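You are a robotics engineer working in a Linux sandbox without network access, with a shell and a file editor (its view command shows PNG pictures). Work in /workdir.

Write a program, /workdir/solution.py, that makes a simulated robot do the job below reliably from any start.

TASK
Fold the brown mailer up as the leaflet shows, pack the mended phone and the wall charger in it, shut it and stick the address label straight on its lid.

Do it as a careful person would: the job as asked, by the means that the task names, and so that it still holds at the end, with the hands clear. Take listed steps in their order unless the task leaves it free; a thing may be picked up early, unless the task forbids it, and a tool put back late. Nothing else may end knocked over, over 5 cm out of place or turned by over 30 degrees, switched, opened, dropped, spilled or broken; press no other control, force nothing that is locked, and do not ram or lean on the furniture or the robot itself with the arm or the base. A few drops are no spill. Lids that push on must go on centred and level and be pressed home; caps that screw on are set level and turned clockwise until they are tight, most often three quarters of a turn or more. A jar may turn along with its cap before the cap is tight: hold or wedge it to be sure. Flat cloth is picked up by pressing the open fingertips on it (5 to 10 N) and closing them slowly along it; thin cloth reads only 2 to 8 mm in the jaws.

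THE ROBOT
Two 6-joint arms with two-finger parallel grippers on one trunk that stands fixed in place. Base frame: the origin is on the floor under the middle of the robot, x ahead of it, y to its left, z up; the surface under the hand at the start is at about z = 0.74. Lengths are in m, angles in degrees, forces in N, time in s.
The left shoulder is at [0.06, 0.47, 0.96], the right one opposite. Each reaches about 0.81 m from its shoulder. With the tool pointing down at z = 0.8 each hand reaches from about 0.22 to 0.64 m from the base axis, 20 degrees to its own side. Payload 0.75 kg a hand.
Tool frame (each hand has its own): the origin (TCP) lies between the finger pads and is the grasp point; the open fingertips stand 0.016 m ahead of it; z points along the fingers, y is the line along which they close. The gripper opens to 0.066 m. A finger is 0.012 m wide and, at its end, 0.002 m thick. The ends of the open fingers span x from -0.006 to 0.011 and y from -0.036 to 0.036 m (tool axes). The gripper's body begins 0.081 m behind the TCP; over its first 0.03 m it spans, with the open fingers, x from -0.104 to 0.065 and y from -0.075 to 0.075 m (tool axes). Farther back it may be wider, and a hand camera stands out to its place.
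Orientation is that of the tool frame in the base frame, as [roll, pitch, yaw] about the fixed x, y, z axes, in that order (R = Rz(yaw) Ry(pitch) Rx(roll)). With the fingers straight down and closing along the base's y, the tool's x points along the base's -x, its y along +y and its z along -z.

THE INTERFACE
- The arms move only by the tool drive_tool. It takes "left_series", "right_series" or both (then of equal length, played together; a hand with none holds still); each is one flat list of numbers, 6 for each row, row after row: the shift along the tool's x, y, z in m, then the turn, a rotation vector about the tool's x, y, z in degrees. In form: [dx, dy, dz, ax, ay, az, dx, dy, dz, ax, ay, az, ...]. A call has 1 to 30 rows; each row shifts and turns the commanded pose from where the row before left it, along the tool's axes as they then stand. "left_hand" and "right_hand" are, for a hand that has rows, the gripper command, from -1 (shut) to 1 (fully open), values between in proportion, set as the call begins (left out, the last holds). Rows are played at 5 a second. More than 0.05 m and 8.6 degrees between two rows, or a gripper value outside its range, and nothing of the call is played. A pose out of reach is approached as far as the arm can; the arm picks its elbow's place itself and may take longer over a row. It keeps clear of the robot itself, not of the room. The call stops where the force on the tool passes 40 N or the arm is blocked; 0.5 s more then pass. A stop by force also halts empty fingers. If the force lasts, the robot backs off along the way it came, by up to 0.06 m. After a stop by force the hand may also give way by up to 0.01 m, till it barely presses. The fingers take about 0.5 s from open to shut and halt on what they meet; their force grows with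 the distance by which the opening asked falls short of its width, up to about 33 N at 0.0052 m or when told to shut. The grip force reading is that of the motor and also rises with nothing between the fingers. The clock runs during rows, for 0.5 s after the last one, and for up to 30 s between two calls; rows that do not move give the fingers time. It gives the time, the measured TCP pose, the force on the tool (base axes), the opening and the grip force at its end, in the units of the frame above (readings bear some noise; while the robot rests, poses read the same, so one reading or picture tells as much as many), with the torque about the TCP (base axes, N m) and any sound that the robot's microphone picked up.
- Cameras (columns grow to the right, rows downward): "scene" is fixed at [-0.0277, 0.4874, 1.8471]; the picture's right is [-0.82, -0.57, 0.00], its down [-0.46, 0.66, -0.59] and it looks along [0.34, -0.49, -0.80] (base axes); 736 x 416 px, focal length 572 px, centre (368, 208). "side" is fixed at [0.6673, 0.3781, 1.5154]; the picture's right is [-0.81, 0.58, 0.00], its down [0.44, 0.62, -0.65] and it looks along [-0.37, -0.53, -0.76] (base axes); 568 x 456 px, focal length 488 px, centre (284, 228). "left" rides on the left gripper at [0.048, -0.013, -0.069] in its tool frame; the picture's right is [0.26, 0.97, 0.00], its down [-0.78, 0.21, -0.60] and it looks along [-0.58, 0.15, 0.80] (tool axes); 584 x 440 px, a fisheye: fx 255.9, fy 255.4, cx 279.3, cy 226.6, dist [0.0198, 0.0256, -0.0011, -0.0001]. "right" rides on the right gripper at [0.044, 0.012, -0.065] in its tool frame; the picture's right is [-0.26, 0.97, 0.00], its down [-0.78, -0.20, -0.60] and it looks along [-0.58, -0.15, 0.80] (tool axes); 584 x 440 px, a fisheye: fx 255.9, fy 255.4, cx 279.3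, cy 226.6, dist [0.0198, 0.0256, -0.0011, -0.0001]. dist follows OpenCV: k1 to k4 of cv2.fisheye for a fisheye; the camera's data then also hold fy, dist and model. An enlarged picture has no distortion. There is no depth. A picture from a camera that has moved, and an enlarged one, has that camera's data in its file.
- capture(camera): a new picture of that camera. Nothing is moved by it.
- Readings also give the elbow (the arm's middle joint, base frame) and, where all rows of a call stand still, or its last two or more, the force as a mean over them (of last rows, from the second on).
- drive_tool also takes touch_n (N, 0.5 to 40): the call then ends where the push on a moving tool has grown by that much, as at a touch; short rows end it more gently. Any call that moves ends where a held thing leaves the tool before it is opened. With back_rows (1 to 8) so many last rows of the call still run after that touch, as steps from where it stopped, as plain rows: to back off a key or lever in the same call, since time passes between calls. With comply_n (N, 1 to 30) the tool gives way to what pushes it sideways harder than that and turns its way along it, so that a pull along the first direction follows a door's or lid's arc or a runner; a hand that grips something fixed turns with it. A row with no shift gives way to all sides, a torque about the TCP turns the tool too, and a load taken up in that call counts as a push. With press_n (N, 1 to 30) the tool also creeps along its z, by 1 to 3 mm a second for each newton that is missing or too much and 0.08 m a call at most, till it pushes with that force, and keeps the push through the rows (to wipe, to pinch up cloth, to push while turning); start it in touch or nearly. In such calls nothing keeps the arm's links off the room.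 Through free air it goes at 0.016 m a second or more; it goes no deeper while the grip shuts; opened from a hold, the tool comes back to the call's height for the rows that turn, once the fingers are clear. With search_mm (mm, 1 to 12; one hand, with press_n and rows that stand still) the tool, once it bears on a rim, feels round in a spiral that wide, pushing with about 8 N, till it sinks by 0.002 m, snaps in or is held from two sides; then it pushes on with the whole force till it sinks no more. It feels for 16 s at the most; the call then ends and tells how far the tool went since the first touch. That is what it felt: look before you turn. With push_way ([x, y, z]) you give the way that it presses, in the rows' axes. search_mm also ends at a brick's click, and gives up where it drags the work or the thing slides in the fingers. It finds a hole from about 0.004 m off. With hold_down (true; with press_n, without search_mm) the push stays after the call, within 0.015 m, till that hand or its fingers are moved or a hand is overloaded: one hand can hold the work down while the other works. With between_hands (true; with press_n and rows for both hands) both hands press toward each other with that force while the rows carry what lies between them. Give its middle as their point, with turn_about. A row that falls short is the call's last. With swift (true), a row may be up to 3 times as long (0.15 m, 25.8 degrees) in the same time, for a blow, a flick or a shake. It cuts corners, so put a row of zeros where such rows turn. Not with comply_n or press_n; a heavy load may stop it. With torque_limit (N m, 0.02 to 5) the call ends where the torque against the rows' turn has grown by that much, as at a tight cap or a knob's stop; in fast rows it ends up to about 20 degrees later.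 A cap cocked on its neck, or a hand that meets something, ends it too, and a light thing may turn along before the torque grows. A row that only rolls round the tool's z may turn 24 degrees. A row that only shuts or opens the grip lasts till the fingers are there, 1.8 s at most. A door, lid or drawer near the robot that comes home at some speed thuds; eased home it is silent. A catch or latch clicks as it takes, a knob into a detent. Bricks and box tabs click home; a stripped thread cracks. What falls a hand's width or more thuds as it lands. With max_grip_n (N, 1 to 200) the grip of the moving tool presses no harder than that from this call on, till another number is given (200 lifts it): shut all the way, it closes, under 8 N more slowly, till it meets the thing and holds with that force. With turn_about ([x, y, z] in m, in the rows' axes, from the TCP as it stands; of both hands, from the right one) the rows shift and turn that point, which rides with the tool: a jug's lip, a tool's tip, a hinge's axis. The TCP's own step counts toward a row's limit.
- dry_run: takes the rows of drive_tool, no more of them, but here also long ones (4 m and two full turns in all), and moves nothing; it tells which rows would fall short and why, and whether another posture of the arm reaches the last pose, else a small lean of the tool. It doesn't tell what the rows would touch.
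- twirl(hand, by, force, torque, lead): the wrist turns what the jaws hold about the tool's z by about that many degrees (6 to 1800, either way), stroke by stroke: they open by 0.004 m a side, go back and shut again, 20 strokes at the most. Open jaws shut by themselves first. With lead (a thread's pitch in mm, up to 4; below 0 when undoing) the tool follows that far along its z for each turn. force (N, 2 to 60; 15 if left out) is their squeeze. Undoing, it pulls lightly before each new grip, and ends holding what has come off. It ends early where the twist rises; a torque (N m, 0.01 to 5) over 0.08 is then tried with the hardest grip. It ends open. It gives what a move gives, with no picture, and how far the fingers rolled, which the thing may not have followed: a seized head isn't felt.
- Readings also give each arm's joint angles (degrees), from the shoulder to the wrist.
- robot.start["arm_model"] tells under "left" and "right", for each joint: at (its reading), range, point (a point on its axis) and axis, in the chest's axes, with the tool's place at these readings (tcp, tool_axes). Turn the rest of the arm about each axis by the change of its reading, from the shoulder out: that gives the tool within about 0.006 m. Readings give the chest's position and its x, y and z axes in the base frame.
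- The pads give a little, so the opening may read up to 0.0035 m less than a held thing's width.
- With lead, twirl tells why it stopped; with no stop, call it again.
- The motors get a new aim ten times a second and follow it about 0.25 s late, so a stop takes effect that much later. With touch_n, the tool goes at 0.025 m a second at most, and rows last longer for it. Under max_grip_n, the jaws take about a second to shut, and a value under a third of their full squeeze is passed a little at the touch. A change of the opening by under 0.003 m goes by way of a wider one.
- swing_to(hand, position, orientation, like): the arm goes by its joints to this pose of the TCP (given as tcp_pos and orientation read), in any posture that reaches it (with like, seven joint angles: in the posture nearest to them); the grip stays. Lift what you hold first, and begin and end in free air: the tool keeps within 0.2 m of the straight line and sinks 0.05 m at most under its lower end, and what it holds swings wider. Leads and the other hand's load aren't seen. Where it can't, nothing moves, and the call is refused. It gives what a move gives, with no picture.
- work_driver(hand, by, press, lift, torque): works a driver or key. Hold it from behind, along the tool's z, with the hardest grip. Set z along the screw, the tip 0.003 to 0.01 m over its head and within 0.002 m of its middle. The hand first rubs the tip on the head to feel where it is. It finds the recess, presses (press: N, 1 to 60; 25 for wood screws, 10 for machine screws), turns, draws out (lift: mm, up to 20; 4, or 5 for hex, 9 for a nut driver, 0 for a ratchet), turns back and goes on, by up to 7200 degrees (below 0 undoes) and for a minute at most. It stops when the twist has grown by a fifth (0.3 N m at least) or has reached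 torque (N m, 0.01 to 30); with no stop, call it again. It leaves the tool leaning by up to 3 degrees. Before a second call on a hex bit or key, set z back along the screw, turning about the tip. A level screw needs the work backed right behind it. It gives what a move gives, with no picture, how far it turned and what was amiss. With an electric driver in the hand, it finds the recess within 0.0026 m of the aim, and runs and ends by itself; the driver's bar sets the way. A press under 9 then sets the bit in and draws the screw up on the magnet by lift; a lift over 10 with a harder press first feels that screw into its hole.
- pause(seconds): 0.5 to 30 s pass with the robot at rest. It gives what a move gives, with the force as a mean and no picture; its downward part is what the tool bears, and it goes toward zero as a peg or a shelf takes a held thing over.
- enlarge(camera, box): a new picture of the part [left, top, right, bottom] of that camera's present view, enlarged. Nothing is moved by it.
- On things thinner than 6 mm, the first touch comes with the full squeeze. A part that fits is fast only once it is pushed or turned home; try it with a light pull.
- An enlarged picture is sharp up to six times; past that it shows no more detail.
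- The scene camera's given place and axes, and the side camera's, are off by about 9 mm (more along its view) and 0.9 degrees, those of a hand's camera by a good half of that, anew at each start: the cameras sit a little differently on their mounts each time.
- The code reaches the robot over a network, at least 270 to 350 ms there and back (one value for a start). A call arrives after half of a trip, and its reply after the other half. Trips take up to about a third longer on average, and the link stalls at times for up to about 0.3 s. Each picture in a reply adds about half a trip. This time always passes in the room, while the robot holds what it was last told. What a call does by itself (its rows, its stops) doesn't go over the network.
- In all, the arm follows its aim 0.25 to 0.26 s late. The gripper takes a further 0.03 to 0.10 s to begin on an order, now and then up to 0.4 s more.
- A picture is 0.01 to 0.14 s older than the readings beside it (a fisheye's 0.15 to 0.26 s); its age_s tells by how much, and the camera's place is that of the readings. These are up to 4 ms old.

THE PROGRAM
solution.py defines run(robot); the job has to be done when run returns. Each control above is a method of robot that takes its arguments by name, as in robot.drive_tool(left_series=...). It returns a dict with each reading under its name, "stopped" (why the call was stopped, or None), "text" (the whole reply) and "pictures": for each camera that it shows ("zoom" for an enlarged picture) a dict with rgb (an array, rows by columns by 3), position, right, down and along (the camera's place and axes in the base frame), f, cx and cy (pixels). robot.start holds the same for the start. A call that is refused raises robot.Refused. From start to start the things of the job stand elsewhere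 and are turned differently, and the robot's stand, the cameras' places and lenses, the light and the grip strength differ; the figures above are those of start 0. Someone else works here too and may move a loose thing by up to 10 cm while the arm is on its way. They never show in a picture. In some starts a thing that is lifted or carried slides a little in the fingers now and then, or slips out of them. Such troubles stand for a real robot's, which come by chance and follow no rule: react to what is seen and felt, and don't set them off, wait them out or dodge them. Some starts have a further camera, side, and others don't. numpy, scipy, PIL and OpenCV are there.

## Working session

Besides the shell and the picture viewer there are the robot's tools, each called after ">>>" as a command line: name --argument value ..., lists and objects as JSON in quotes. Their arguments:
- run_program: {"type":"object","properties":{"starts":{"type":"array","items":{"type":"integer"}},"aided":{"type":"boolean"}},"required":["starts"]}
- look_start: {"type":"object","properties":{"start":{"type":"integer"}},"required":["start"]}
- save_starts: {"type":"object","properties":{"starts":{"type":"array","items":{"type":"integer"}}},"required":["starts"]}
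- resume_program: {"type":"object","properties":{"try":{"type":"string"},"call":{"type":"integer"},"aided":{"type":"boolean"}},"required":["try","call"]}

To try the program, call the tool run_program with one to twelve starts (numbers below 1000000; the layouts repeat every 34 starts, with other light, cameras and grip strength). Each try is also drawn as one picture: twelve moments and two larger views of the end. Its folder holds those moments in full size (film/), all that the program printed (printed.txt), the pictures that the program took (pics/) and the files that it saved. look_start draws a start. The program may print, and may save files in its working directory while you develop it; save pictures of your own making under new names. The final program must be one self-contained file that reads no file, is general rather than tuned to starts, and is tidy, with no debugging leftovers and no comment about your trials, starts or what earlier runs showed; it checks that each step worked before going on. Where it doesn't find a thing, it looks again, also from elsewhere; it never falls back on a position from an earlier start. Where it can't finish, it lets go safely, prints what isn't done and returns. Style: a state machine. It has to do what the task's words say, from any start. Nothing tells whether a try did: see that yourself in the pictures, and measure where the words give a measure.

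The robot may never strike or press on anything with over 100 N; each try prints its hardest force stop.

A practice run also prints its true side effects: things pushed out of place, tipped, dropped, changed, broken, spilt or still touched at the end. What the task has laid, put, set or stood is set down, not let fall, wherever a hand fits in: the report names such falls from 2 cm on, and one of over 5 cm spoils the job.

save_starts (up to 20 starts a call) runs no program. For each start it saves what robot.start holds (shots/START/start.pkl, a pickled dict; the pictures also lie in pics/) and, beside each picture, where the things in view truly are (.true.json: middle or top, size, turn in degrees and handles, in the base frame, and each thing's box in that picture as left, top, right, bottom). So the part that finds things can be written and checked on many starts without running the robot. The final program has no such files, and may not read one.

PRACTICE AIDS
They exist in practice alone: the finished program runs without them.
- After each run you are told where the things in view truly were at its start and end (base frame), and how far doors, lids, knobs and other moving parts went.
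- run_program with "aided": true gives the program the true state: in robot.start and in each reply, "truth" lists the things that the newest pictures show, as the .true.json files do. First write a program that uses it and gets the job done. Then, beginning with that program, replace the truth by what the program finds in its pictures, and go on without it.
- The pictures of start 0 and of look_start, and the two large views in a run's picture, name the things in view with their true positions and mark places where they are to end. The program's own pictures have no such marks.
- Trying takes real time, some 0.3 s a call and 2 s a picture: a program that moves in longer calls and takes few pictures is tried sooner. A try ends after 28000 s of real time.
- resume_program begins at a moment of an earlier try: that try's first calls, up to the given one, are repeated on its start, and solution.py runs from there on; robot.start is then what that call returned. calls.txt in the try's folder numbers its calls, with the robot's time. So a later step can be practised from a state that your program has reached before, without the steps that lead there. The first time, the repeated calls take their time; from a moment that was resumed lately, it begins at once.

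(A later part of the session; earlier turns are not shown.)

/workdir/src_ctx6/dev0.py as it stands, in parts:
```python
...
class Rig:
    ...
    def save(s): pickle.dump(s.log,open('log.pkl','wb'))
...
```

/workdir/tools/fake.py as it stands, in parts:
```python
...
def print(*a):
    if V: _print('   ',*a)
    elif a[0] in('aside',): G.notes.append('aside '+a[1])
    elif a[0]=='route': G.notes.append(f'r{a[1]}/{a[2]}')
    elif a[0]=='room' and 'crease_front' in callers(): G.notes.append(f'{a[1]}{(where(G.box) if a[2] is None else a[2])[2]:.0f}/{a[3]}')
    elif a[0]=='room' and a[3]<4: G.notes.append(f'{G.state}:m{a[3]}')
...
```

View /workdir/runs/091_start105/film.png

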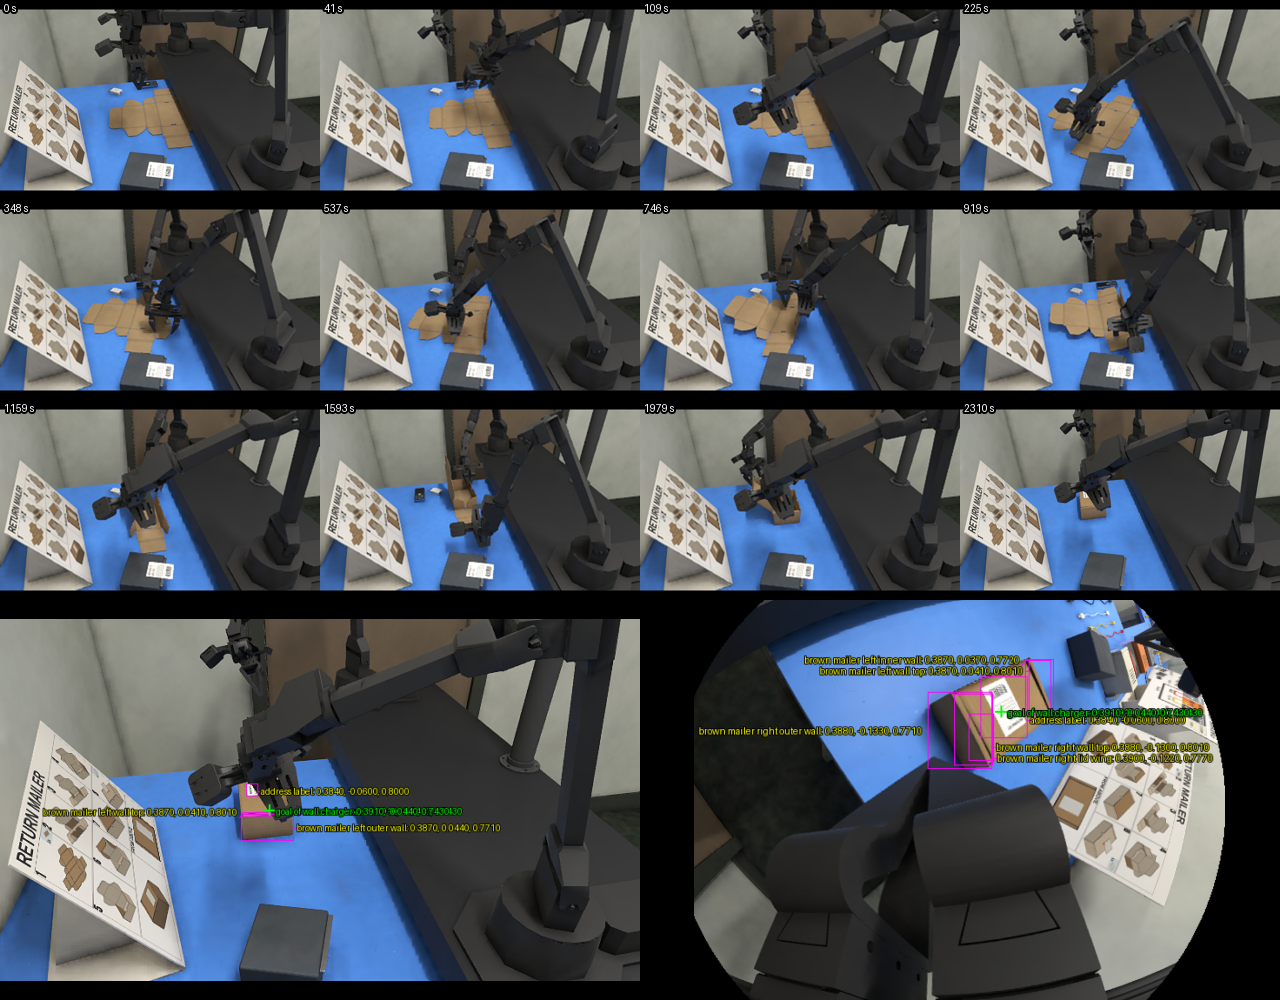

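View /workdir/runs/091_start108/film.png

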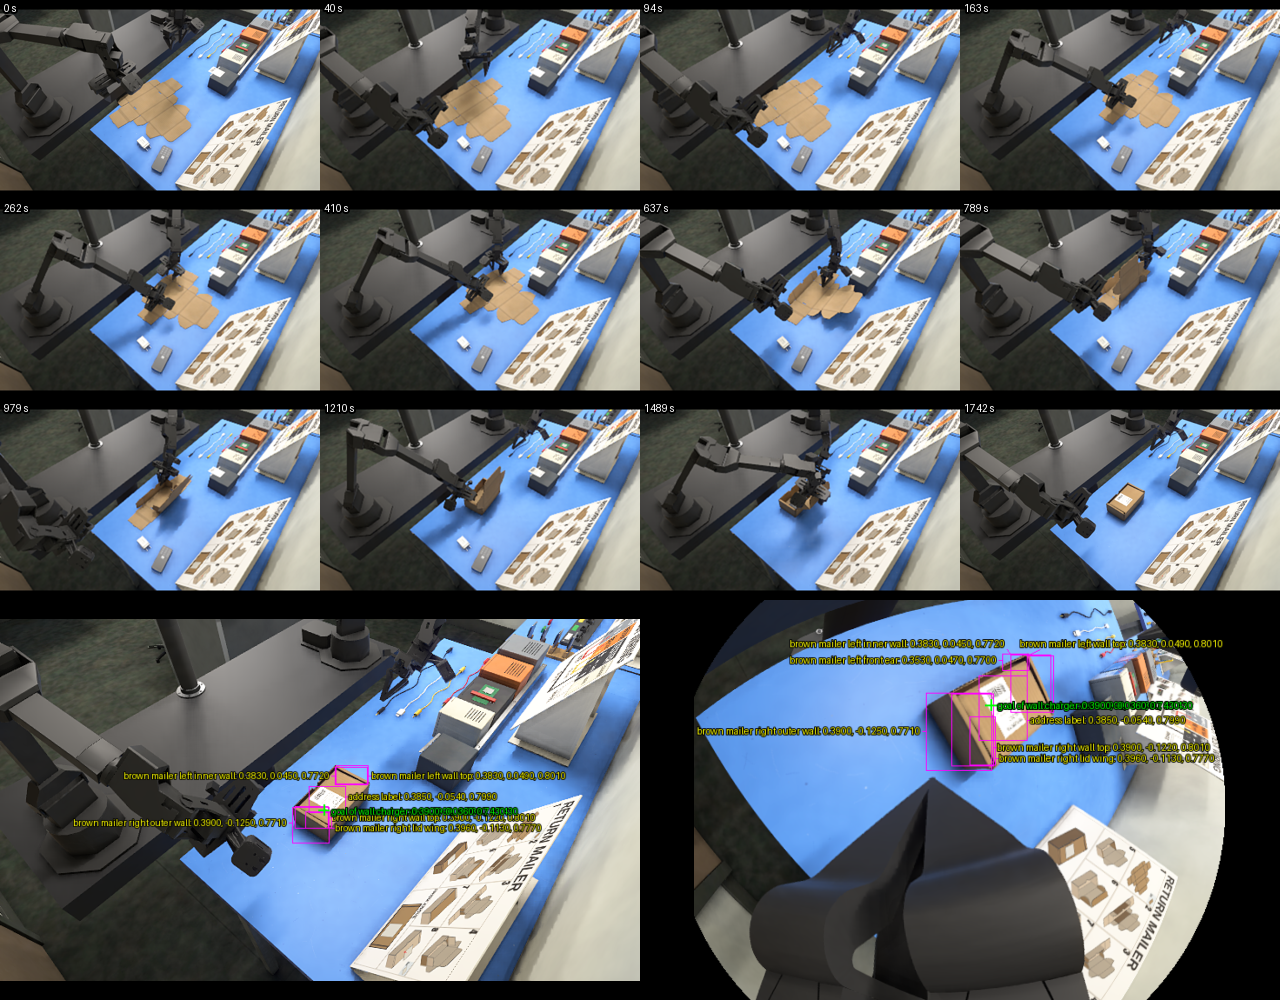

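```bash
cd /workdir && for s in 105 108; do echo == $s; cat runs/091_start$s/printed.txt; ls runs/091_start$s/pics | grep png | tail -60 | tr '\n' ' '; echo; grep -n -i "capture\|enlarge" runs/091_start$s/calls.txt | tail -45 | cut -c1-100; done
```

```text
== 105
stand_front: the front stands at -0 degrees
stand_back: the mailer is not seen plainly
The job is done.
824_right.png 825_zoom.png 828_left.png 829_right.png 830_zoom.png 833_left.png 834_right.png 835_zoom.png 839_left.png 840_right.png 841_zoom.png 852_left.png 853_right.png 854_zoom.png 859_left.png 860_right.png 861_zoom.png 874_left.png 875_right.png 876_zoom.png 877_zoom.png 882_left.png 883_right.png 884_zoom.png 885_zoom.png 887_left.png 888_right.png 889_zoom.png 890_zoom.png 894_left.png 895_right.png 896_zoom.png 897_zoom.png 902_left.png 903_right.png 904_zoom.png 905_zoom.png 917_left.png 918_right.png 919_zoom.png 920_zoom.png 925_left.png 926_right.png 927_zoom.png 928_zoom.png 939_left.png 940_right.png 941_zoom.png 942_zoom.png 944_right.png 953_left.png 954_right.png 955_zoom.png 956_zoom.png 965_left.png 966_right.png 967_zoom.png 985_left.png 986_right.png 987_zoom.png 
1240:1240 2116.3 s enlarge
1242:1242 2122.2 s capture
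1243:1243 2122.8 s capture
1252:1252 2133.4 s capture
1253:1253 2133.9 s capture
1256:1256 2137.2 s capture
1257:1257 2137.7 s capture
1260:1260 2140.9 s capture
1261:1261 2141.5 s capture
1265:1265 2149.5 s capture
1266:1266 2150.0 s capture
1267:1267 2150.5 s enlarge
1269:1269 2156.6 s capture
1270:1270 2157.1 s capture
1278:1278 2171.6 s capture
1279:1279 2172.1 s capture
1280:1280 2172.7 s enlarge
1284:1284 2185.2 s capture
1285:1285 2185.7 s capture
1286:1286 2186.2 s enlarge
1287:1287 2186.7 s enlarge
1299:1299 2210.4 s capture
1300:1300 2210.9 s capture
1301:1301 2211.4 s enlarge
1302:1302 2211.8 s enlarge
1303:1303 2212.5 s capture
1304:1304 2213.0 s capture
1305:1305 2213.5 s enlarge
1308:1308 2224.1 s capture
1309:1309 2224.6 s capture
1310:1310 2225.1 s enlarge
1311:1311 2225.6 s enlarge
1316:1316 2232.6 s capture
1317:1317 2233.0 s capture
1318:1318 2233.6 s enlarge
1319:1319 2234.1 s enlarge
1334:1334 2263.0 s capture
1335:1335 2263.4 s capture
1361:1361 2296.9 s capture
1362:1362 2297.4 s capture
1363:1363 2297.9 s enlarge
1364:1364 2299.4 s capture
1365:1365 2299.8 s capture
1366:1366 2300.4 s enlarge
1368:1368 2305.4 s capture
== 108
crease_front: the front stands at 0 degrees
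The job is done.
881_zoom.png 892_left.png 893_right.png 894_zoom.png 895_zoom.png 896_left.png 897_right.png 898_zoom.png 899_zoom.png 900_left.png 901_right.png 902_zoom.png 903_zoom.png 907_left.png 908_right.png 909_zoom.png 910_zoom.png 923_left.png 924_right.png 925_zoom.png 926_zoom.png 927_left.png 928_right.png 929_zoom.png 930_zoom.png 935_left.png 936_right.png 937_zoom.png 938_zoom.png 941_left.png 942_right.png 943_zoom.png 944_zoom.png 949_left.png 950_right.png 951_zoom.png 952_zoom.png 964_left.png 965_right.png 966_zoom.png 967_zoom.png 968_left.png 969_right.png 970_zoom.png 971_zoom.png 980_left.png 981_right.png 982_zoom.png 983_zoom.png 985_left.png 986_right.png 987_zoom.png 988_zoom.png 989_left.png 990_right.png 991_zoom.png 996_left.png 997_right.png 998_zoom.png 999_zoom.png 
1068:1068 1560.2 s capture
1069:1069 1560.8 s enlarge
1070:1070 1561.3 s enlarge
1074:1074 1569.7 s capture
1075:1075 1570.3 s capture
1076:1076 1570.8 s enlarge
1077:1077 1571.4 s enlarge
1079:1079 1577.0 s capture
1080:1080 1577.6 s capture
1081:1081 1578.1 s enlarge
1082:1082 1578.7 s enlarge
1090:1090 1593.6 s capture
1091:1091 1594.2 s capture
1092:1092 1594.7 s enlarge
1093:1093 1595.3 s enlarge
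1097:1097 1604.7 s capture
1098:1098 1605.3 s capture
1099:1099 1605.9 s enlarge
1100:1100 1606.5 s enlarge
1112:1112 1631.5 s capture
1113:1113 1632.2 s capture
1114:1114 1632.8 s enlarge
1115:1115 1633.4 s enlarge
1116:1116 1634.2 s capture
1117:1117 1634.7 s capture
1118:1118 1635.3 s enlarge
1119:1119 1635.9 s enlarge
1123:1123 1649.6 s capture
1124:1124 1650.2 s capture
1125:1125 1650.8 s enlarge
1130:1130 1656.4 s capture
1131:1131 1656.9 s capture
1148:1148 1690.4 s capture
1149:1149 1691.0 s capture
1150:1150 1691.6 s enlarge
1151:1151 1692.2 s enlarge
1177:1177 1727.2 s capture
1178:1178 1727.8 s capture
1179:1179 1728.4 s enlarge
1180:1180 1729.0 s enlarge
1181:1181 1730.6 s capture
1182:1182 1731.1 s capture
1183:1183 1731.7 s enlarge
1184:1184 1732.3 s enlarge
1186:1186 1737.5 s capture
```

```bash
cd /workdir && export OMP_NUM_THREADS=1 && cat > tools/inside.py <<'E'
import sys,os,re
from PIL import Image,ImageDraw
def sheet(run,t0,t1,n=12):
    T={}
    for l in open(f'runs/{run}/calls.txt'):
        p=l.split()
        try: T[int(p[0])]=float(p[1])
        except: pass
    fs=sorted((int(f.split('_')[0]),f) for f in os.listdir(f'runs/{run}/pics') if f.endswith('right.png'))
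    fs=[(k,f) for k,f in fs if t0<=T.get(k,0)<=t1]
    step=max(1,len(fs)//n)
    fs=fs[::step][:n]
    im=Image.new('RGB',(4*400,3*300))
    for i,(k,f) in enumerate(fs):
        a=Image.open(f'runs/{run}/pics/{f}').resize((400,300))
        ImageDraw.Draw(a).text((4,4),f'{f} {T[k]}',fill='yellow')
        im.paste(a,(i%4*400,i//4*300))
    im.save(f'/tmp/inside_{run}.png')
sheet('091_start105',1700,1900)
sheet('091_start108',1240,1420)
E
python3 tools/inside.py
```

```text
(no output)
```

View /tmp/inside_091_start105.png

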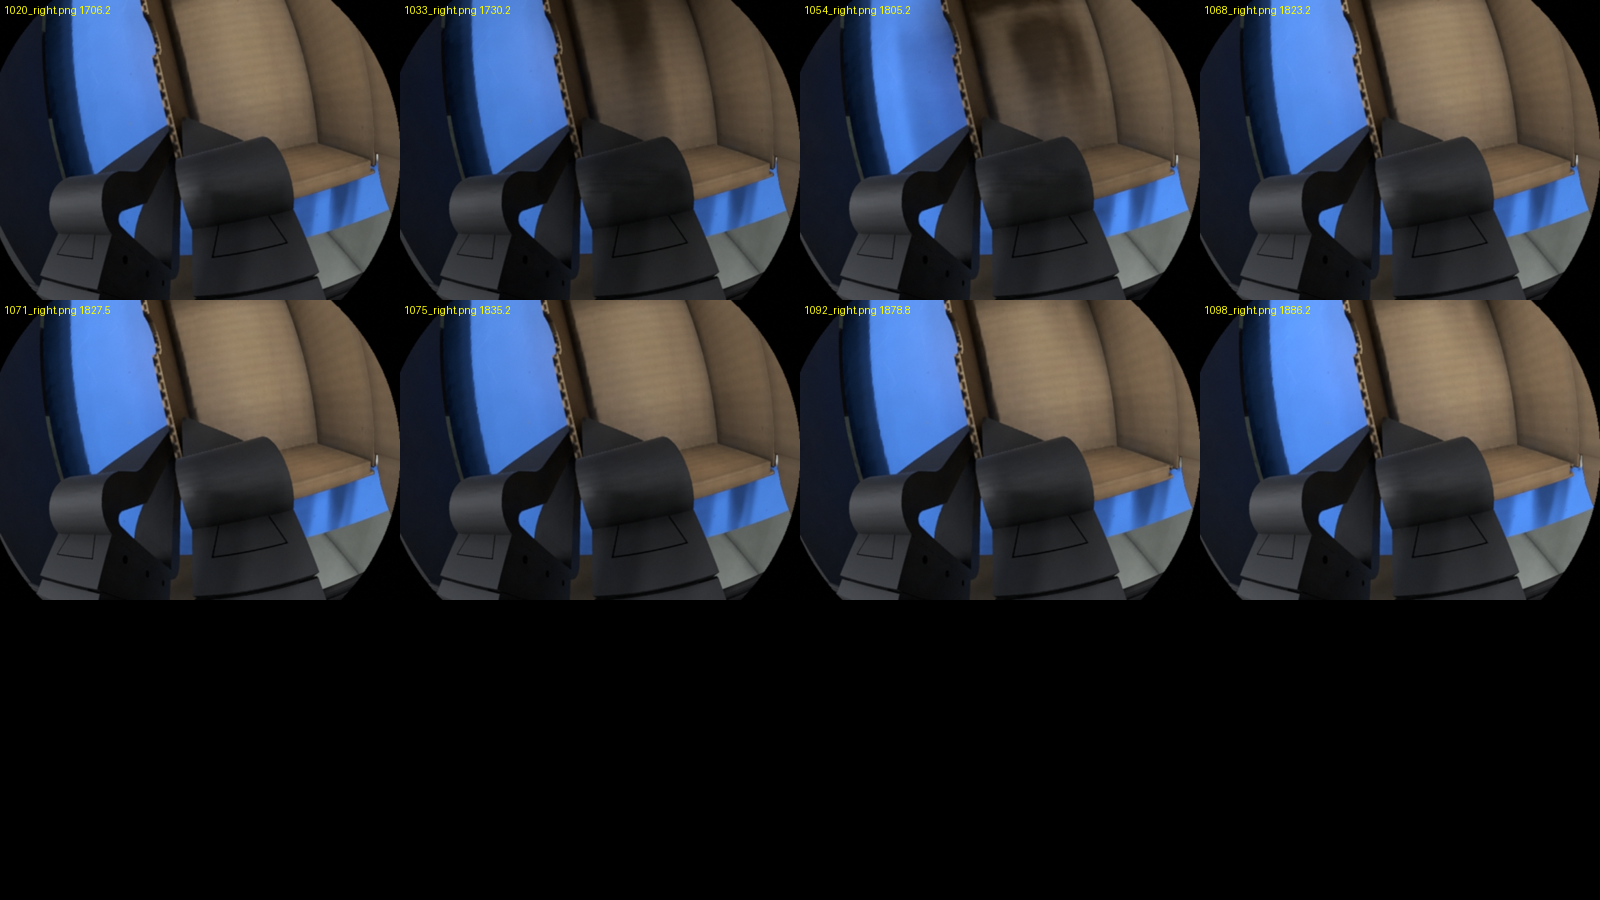

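View /tmp/inside_091_start108.png

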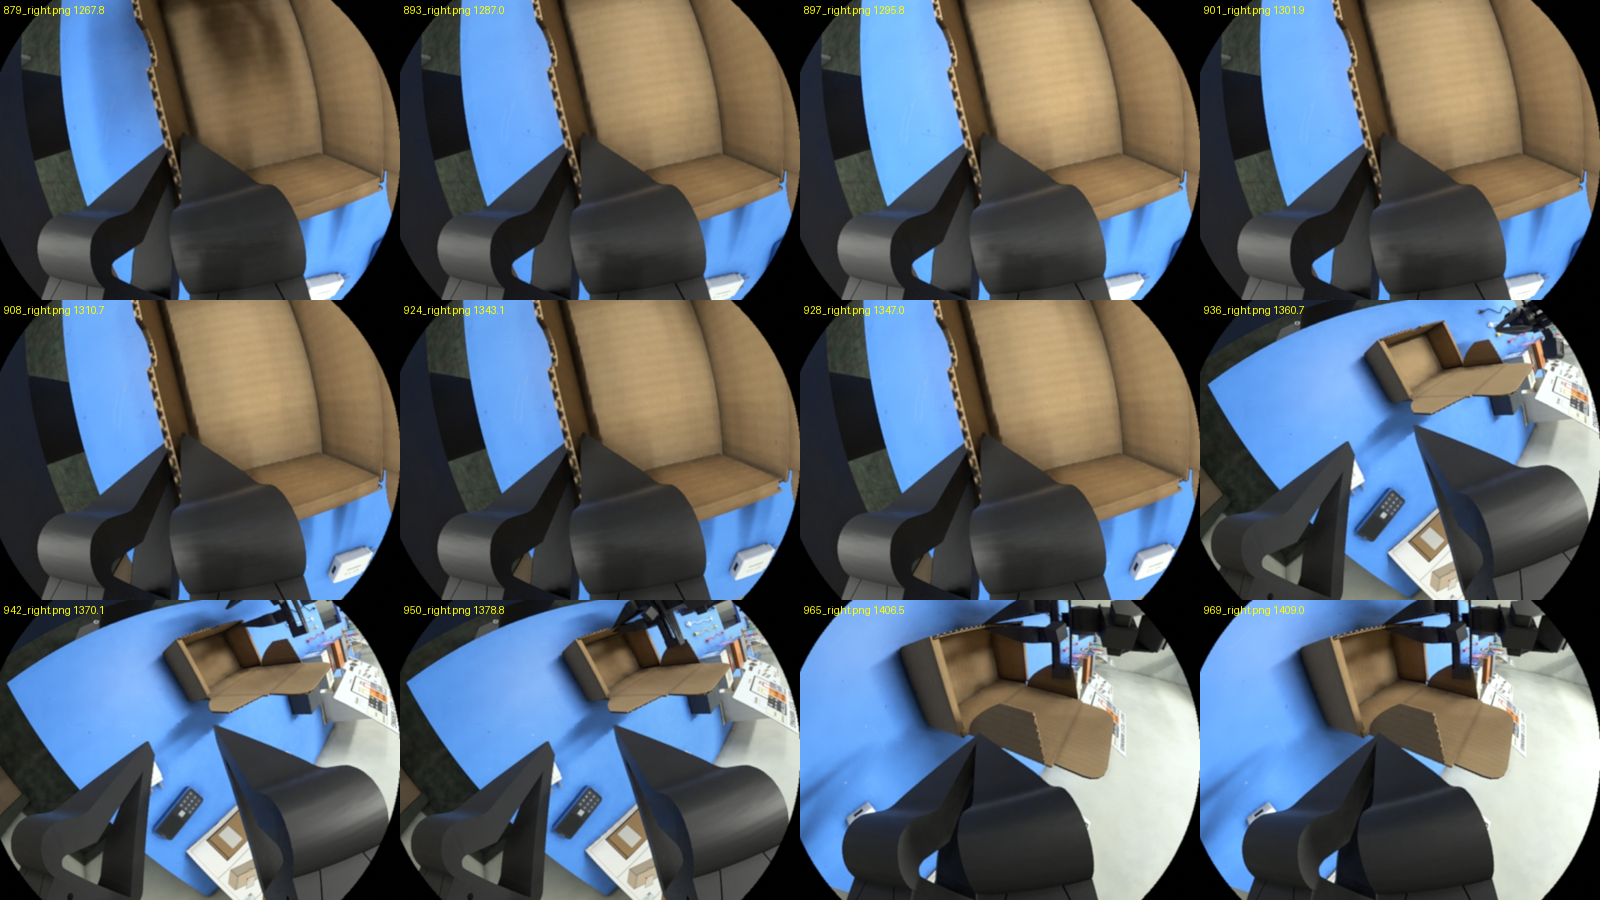

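```bash
cd /workdir && export OMP_NUM_THREADS=1 && sed -i "s/1700,1900/2030,2160/; s/1240,1420/1450,1580/" tools/inside.py && python3 tools/inside.py
```

```text
(no output)
```

View /tmp/inside_091_start105.png

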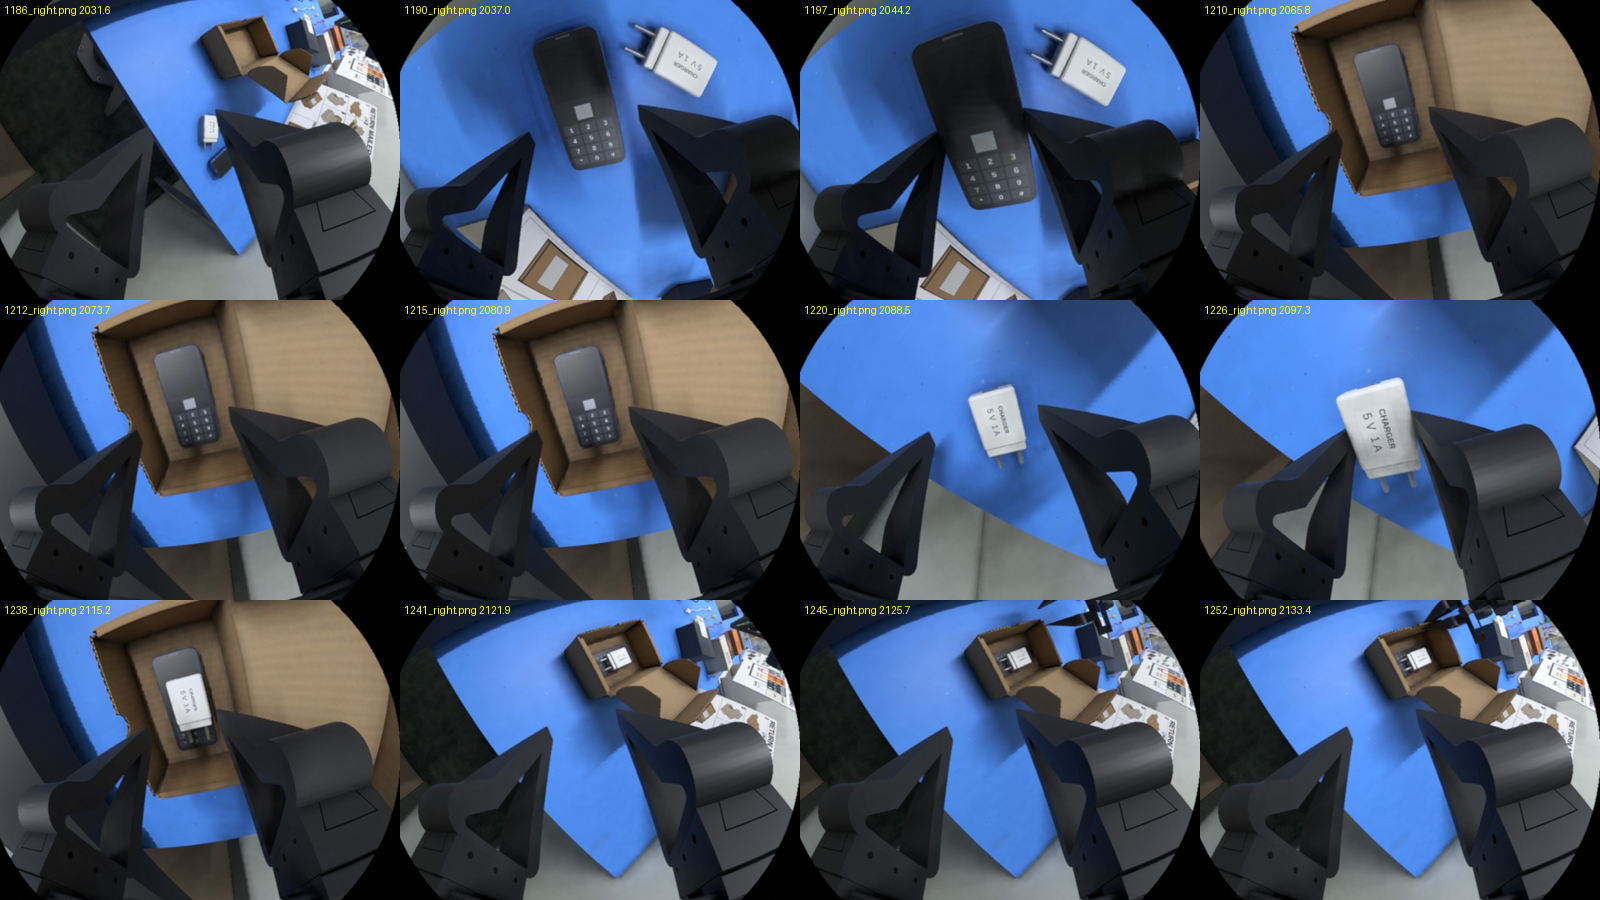

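View /tmp/inside_091_start108.png

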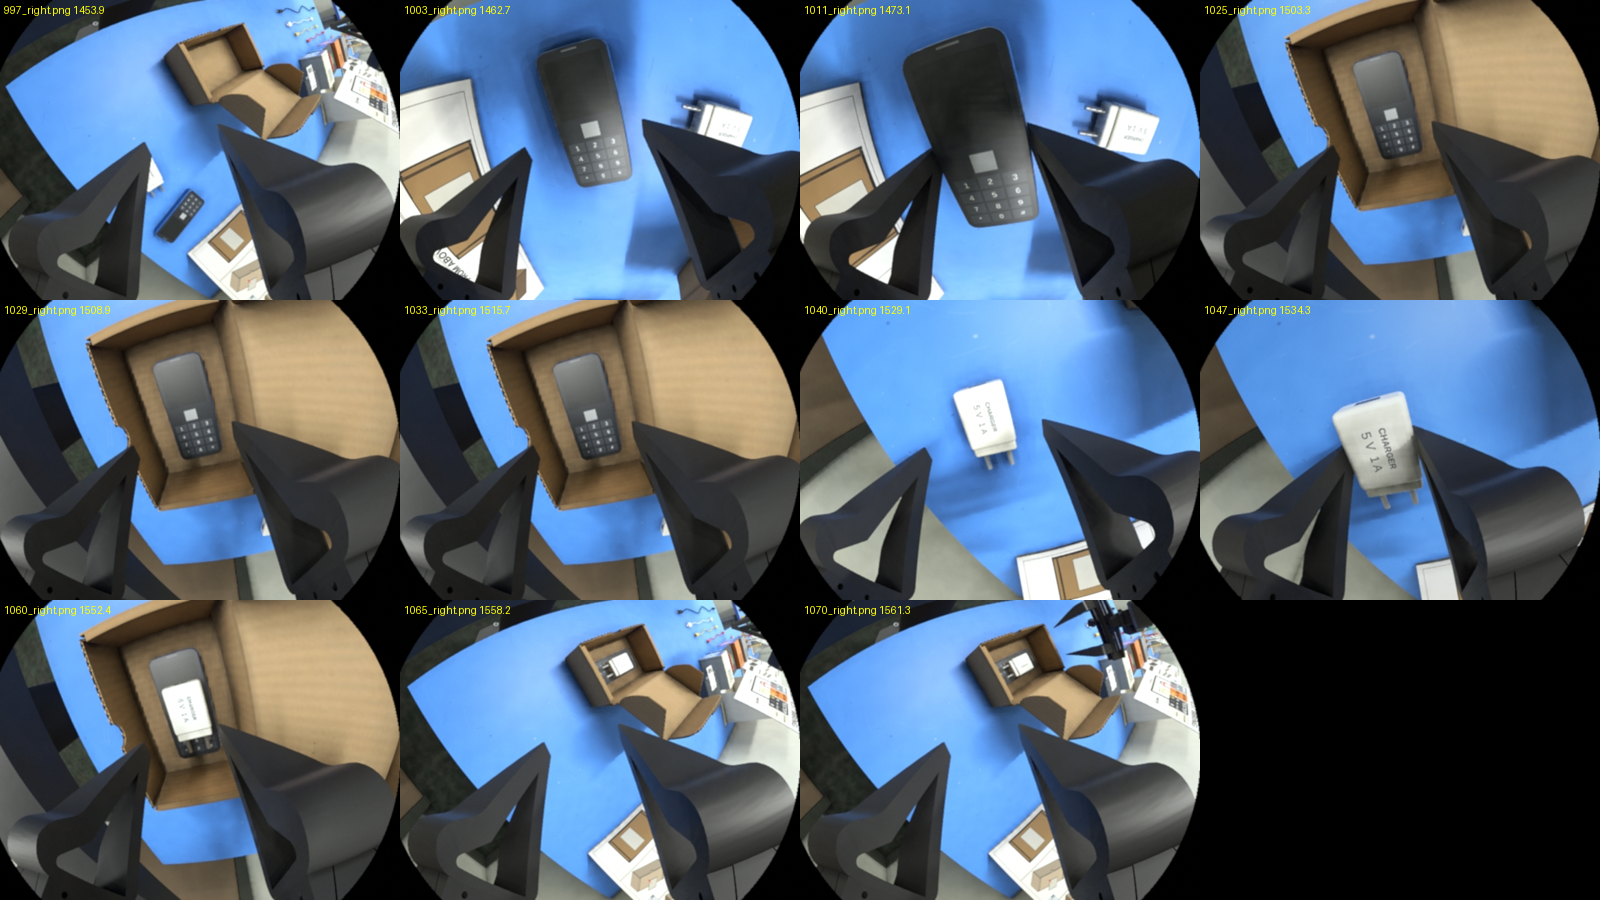

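```bash
cd /workdir && export OMP_NUM_THREADS=1 && python3 - <<'E'
import os
from PIL import Image,ImageDraw
im=Image.new('RGB',(4*400,3*340))
for i,s in enumerate(range(100,112)):
    d=f'runs/091_start{s}/pics'
    fs=sorted((int(f.split('_')[0]),f) for f in os.listdir(d) if f.endswith('right.png'))
    a=Image.open(f'{d}/{fs[-1][1]}').crop((230,30,450,217)).resize((400,340),Image.LANCZOS)
    ImageDraw.Draw(a).text((4,4),f'{s} {fs[-1][1]}',fill='yellow')
    im.paste(a,(i%4*400,i//4*340))
im.save('/tmp/ends091.png')
E
for s in $(seq 100 111); do echo "== $s: $(cmp -s solution.py runs/091_start$s/solution.py && echo samefile)"; cat runs/091_start$s/printed.txt; done
echo; grep -n -i "open(\|truth\|pickle\|imwrite\|\.save(\|np\.load\|debug\|trial" solution.py; grep -n "^import\|^from" solution.py
```

```text
== 100: samefile
crease_front: stopped in row 5 (left hand): the force on the tool passed its limit at 40 N (the readings are from after the stop); the commanded pose is now the measured one
The job is done.
== 101: samefile
The job is done.
== 102: samefile
fold_wings: the left wing stands at 88 degrees
The job is done.
== 103: samefile
The job is done.
== 104: samefile
pack: the phone has been moved
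The job is done.
== 105: samefile
stand_front: the front stands at -0 degrees
stand_back: the mailer is not seen plainly
The job is done.
== 106: samefile
The job is done.
== 107: samefile
The job is done.
== 108: samefile
crease_front: the front stands at 0 degrees
The job is done.
== 109: samefile
fold_wings: the left wing stands at 85 degrees
The job is done.
== 110: samefile
fold_wings: the left wing stands at 88 degrees
The job is done.
== 111: samefile
The job is done.

7:import copy
8:from collections import Counter, namedtuple
9:from contextlib import suppress
10:from functools import partial
11:from itertools import product
13:import cv2
14:import numpy as np
15:from scipy import ndimage
16:from scipy.optimize import least_squares
17:from scipy.spatial import cKDTree
18:from scipy.spatial.transform import Rotation
```

View /tmp/ends091.png

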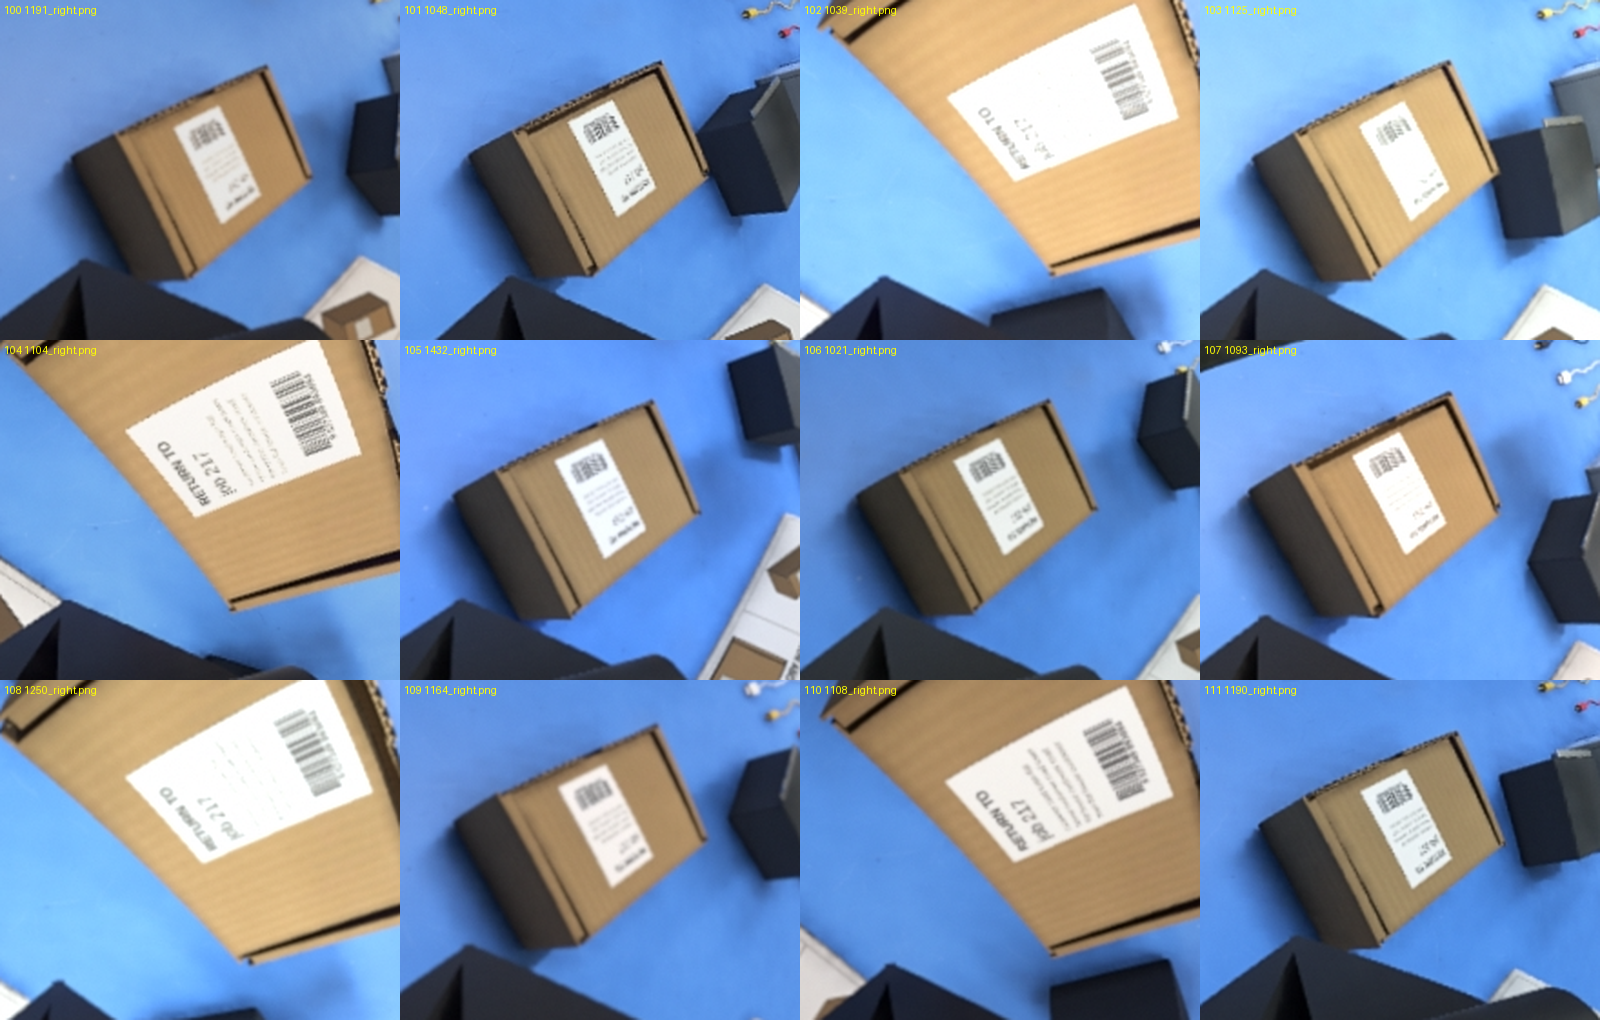

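```bash
cd /workdir && ls *.png tools/*leaf* /tmp/*leaf* 2>/dev/null | head; ls runs | head -5; ls runs/$(ls runs | head -1)/pics | head -30; grep -n -i "leaflet" solution.py | head -20; sed -n 1,6p solution.py
```

```text
003_start8
004_start6
004_start7
005_start6
006_start12
001_zoom.png
"""Folds the mailer, packs the phone and the charger in it, shuts it and sticks the address label on its lid.

The job is a state machine (class Job, function run). Each state looks at the mailer, does what is left of its step, checks
the result in new pictures and names the next state; after trouble the hands get clear and the state begins again.
Below it lie the choice of places to work (Planner), the cameras (Sight), clear ways (Bench) and the soft arms (Hands).
"""
```

```bash
cd /workdir && export OMP_NUM_THREADS=1 && ls; for d in runs/00*; do echo $d $(ls $d/pics 2>/dev/null| head -8); done | head -20; python3 - <<'E'
from PIL import Image
im=Image.new('RGB',(1500,700))
a=Image.open('runs/091_start105/pics/1190_right.png').crop((100,290,340,440)).resize((720,450),Image.LANCZOS); im.paste(a,(0,0))
a=Image.open('runs/003_start8/pics/001_zoom.png'); print(a.size); a.thumbnail((770,700)); im.paste(a,(725,0))
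im.save('/tmp/leafcheck.png')
E
```

```text
__pycache__
cal12.pkl
exp
final.sh
mk.sh
old
pics
runs
shots
solution.py
src
src_ctx10
src_ctx11
src_ctx12
src_ctx13
src_ctx14
src_ctx15
src_ctx16
src_ctx17
src_ctx6
src_ctx7
src_ctx8
src_ctx9
start0
tools
view
runs/003_start8 001_zoom.png
runs/004_start6
runs/004_start7
runs/005_start6
runs/006_start12
runs/007_start12
runs/008_start12
runs/009_start12
runs/009_start20
(736, 416)
```

View /tmp/leafcheck.png

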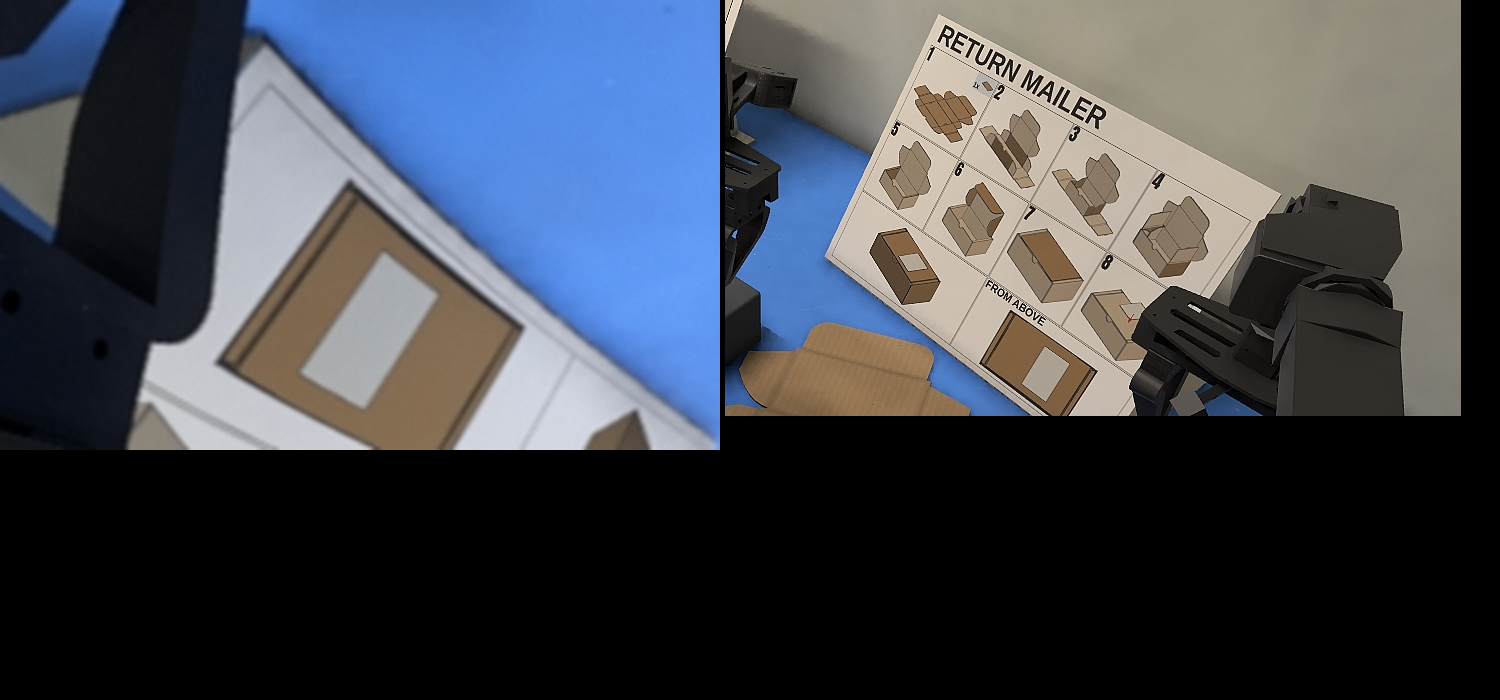

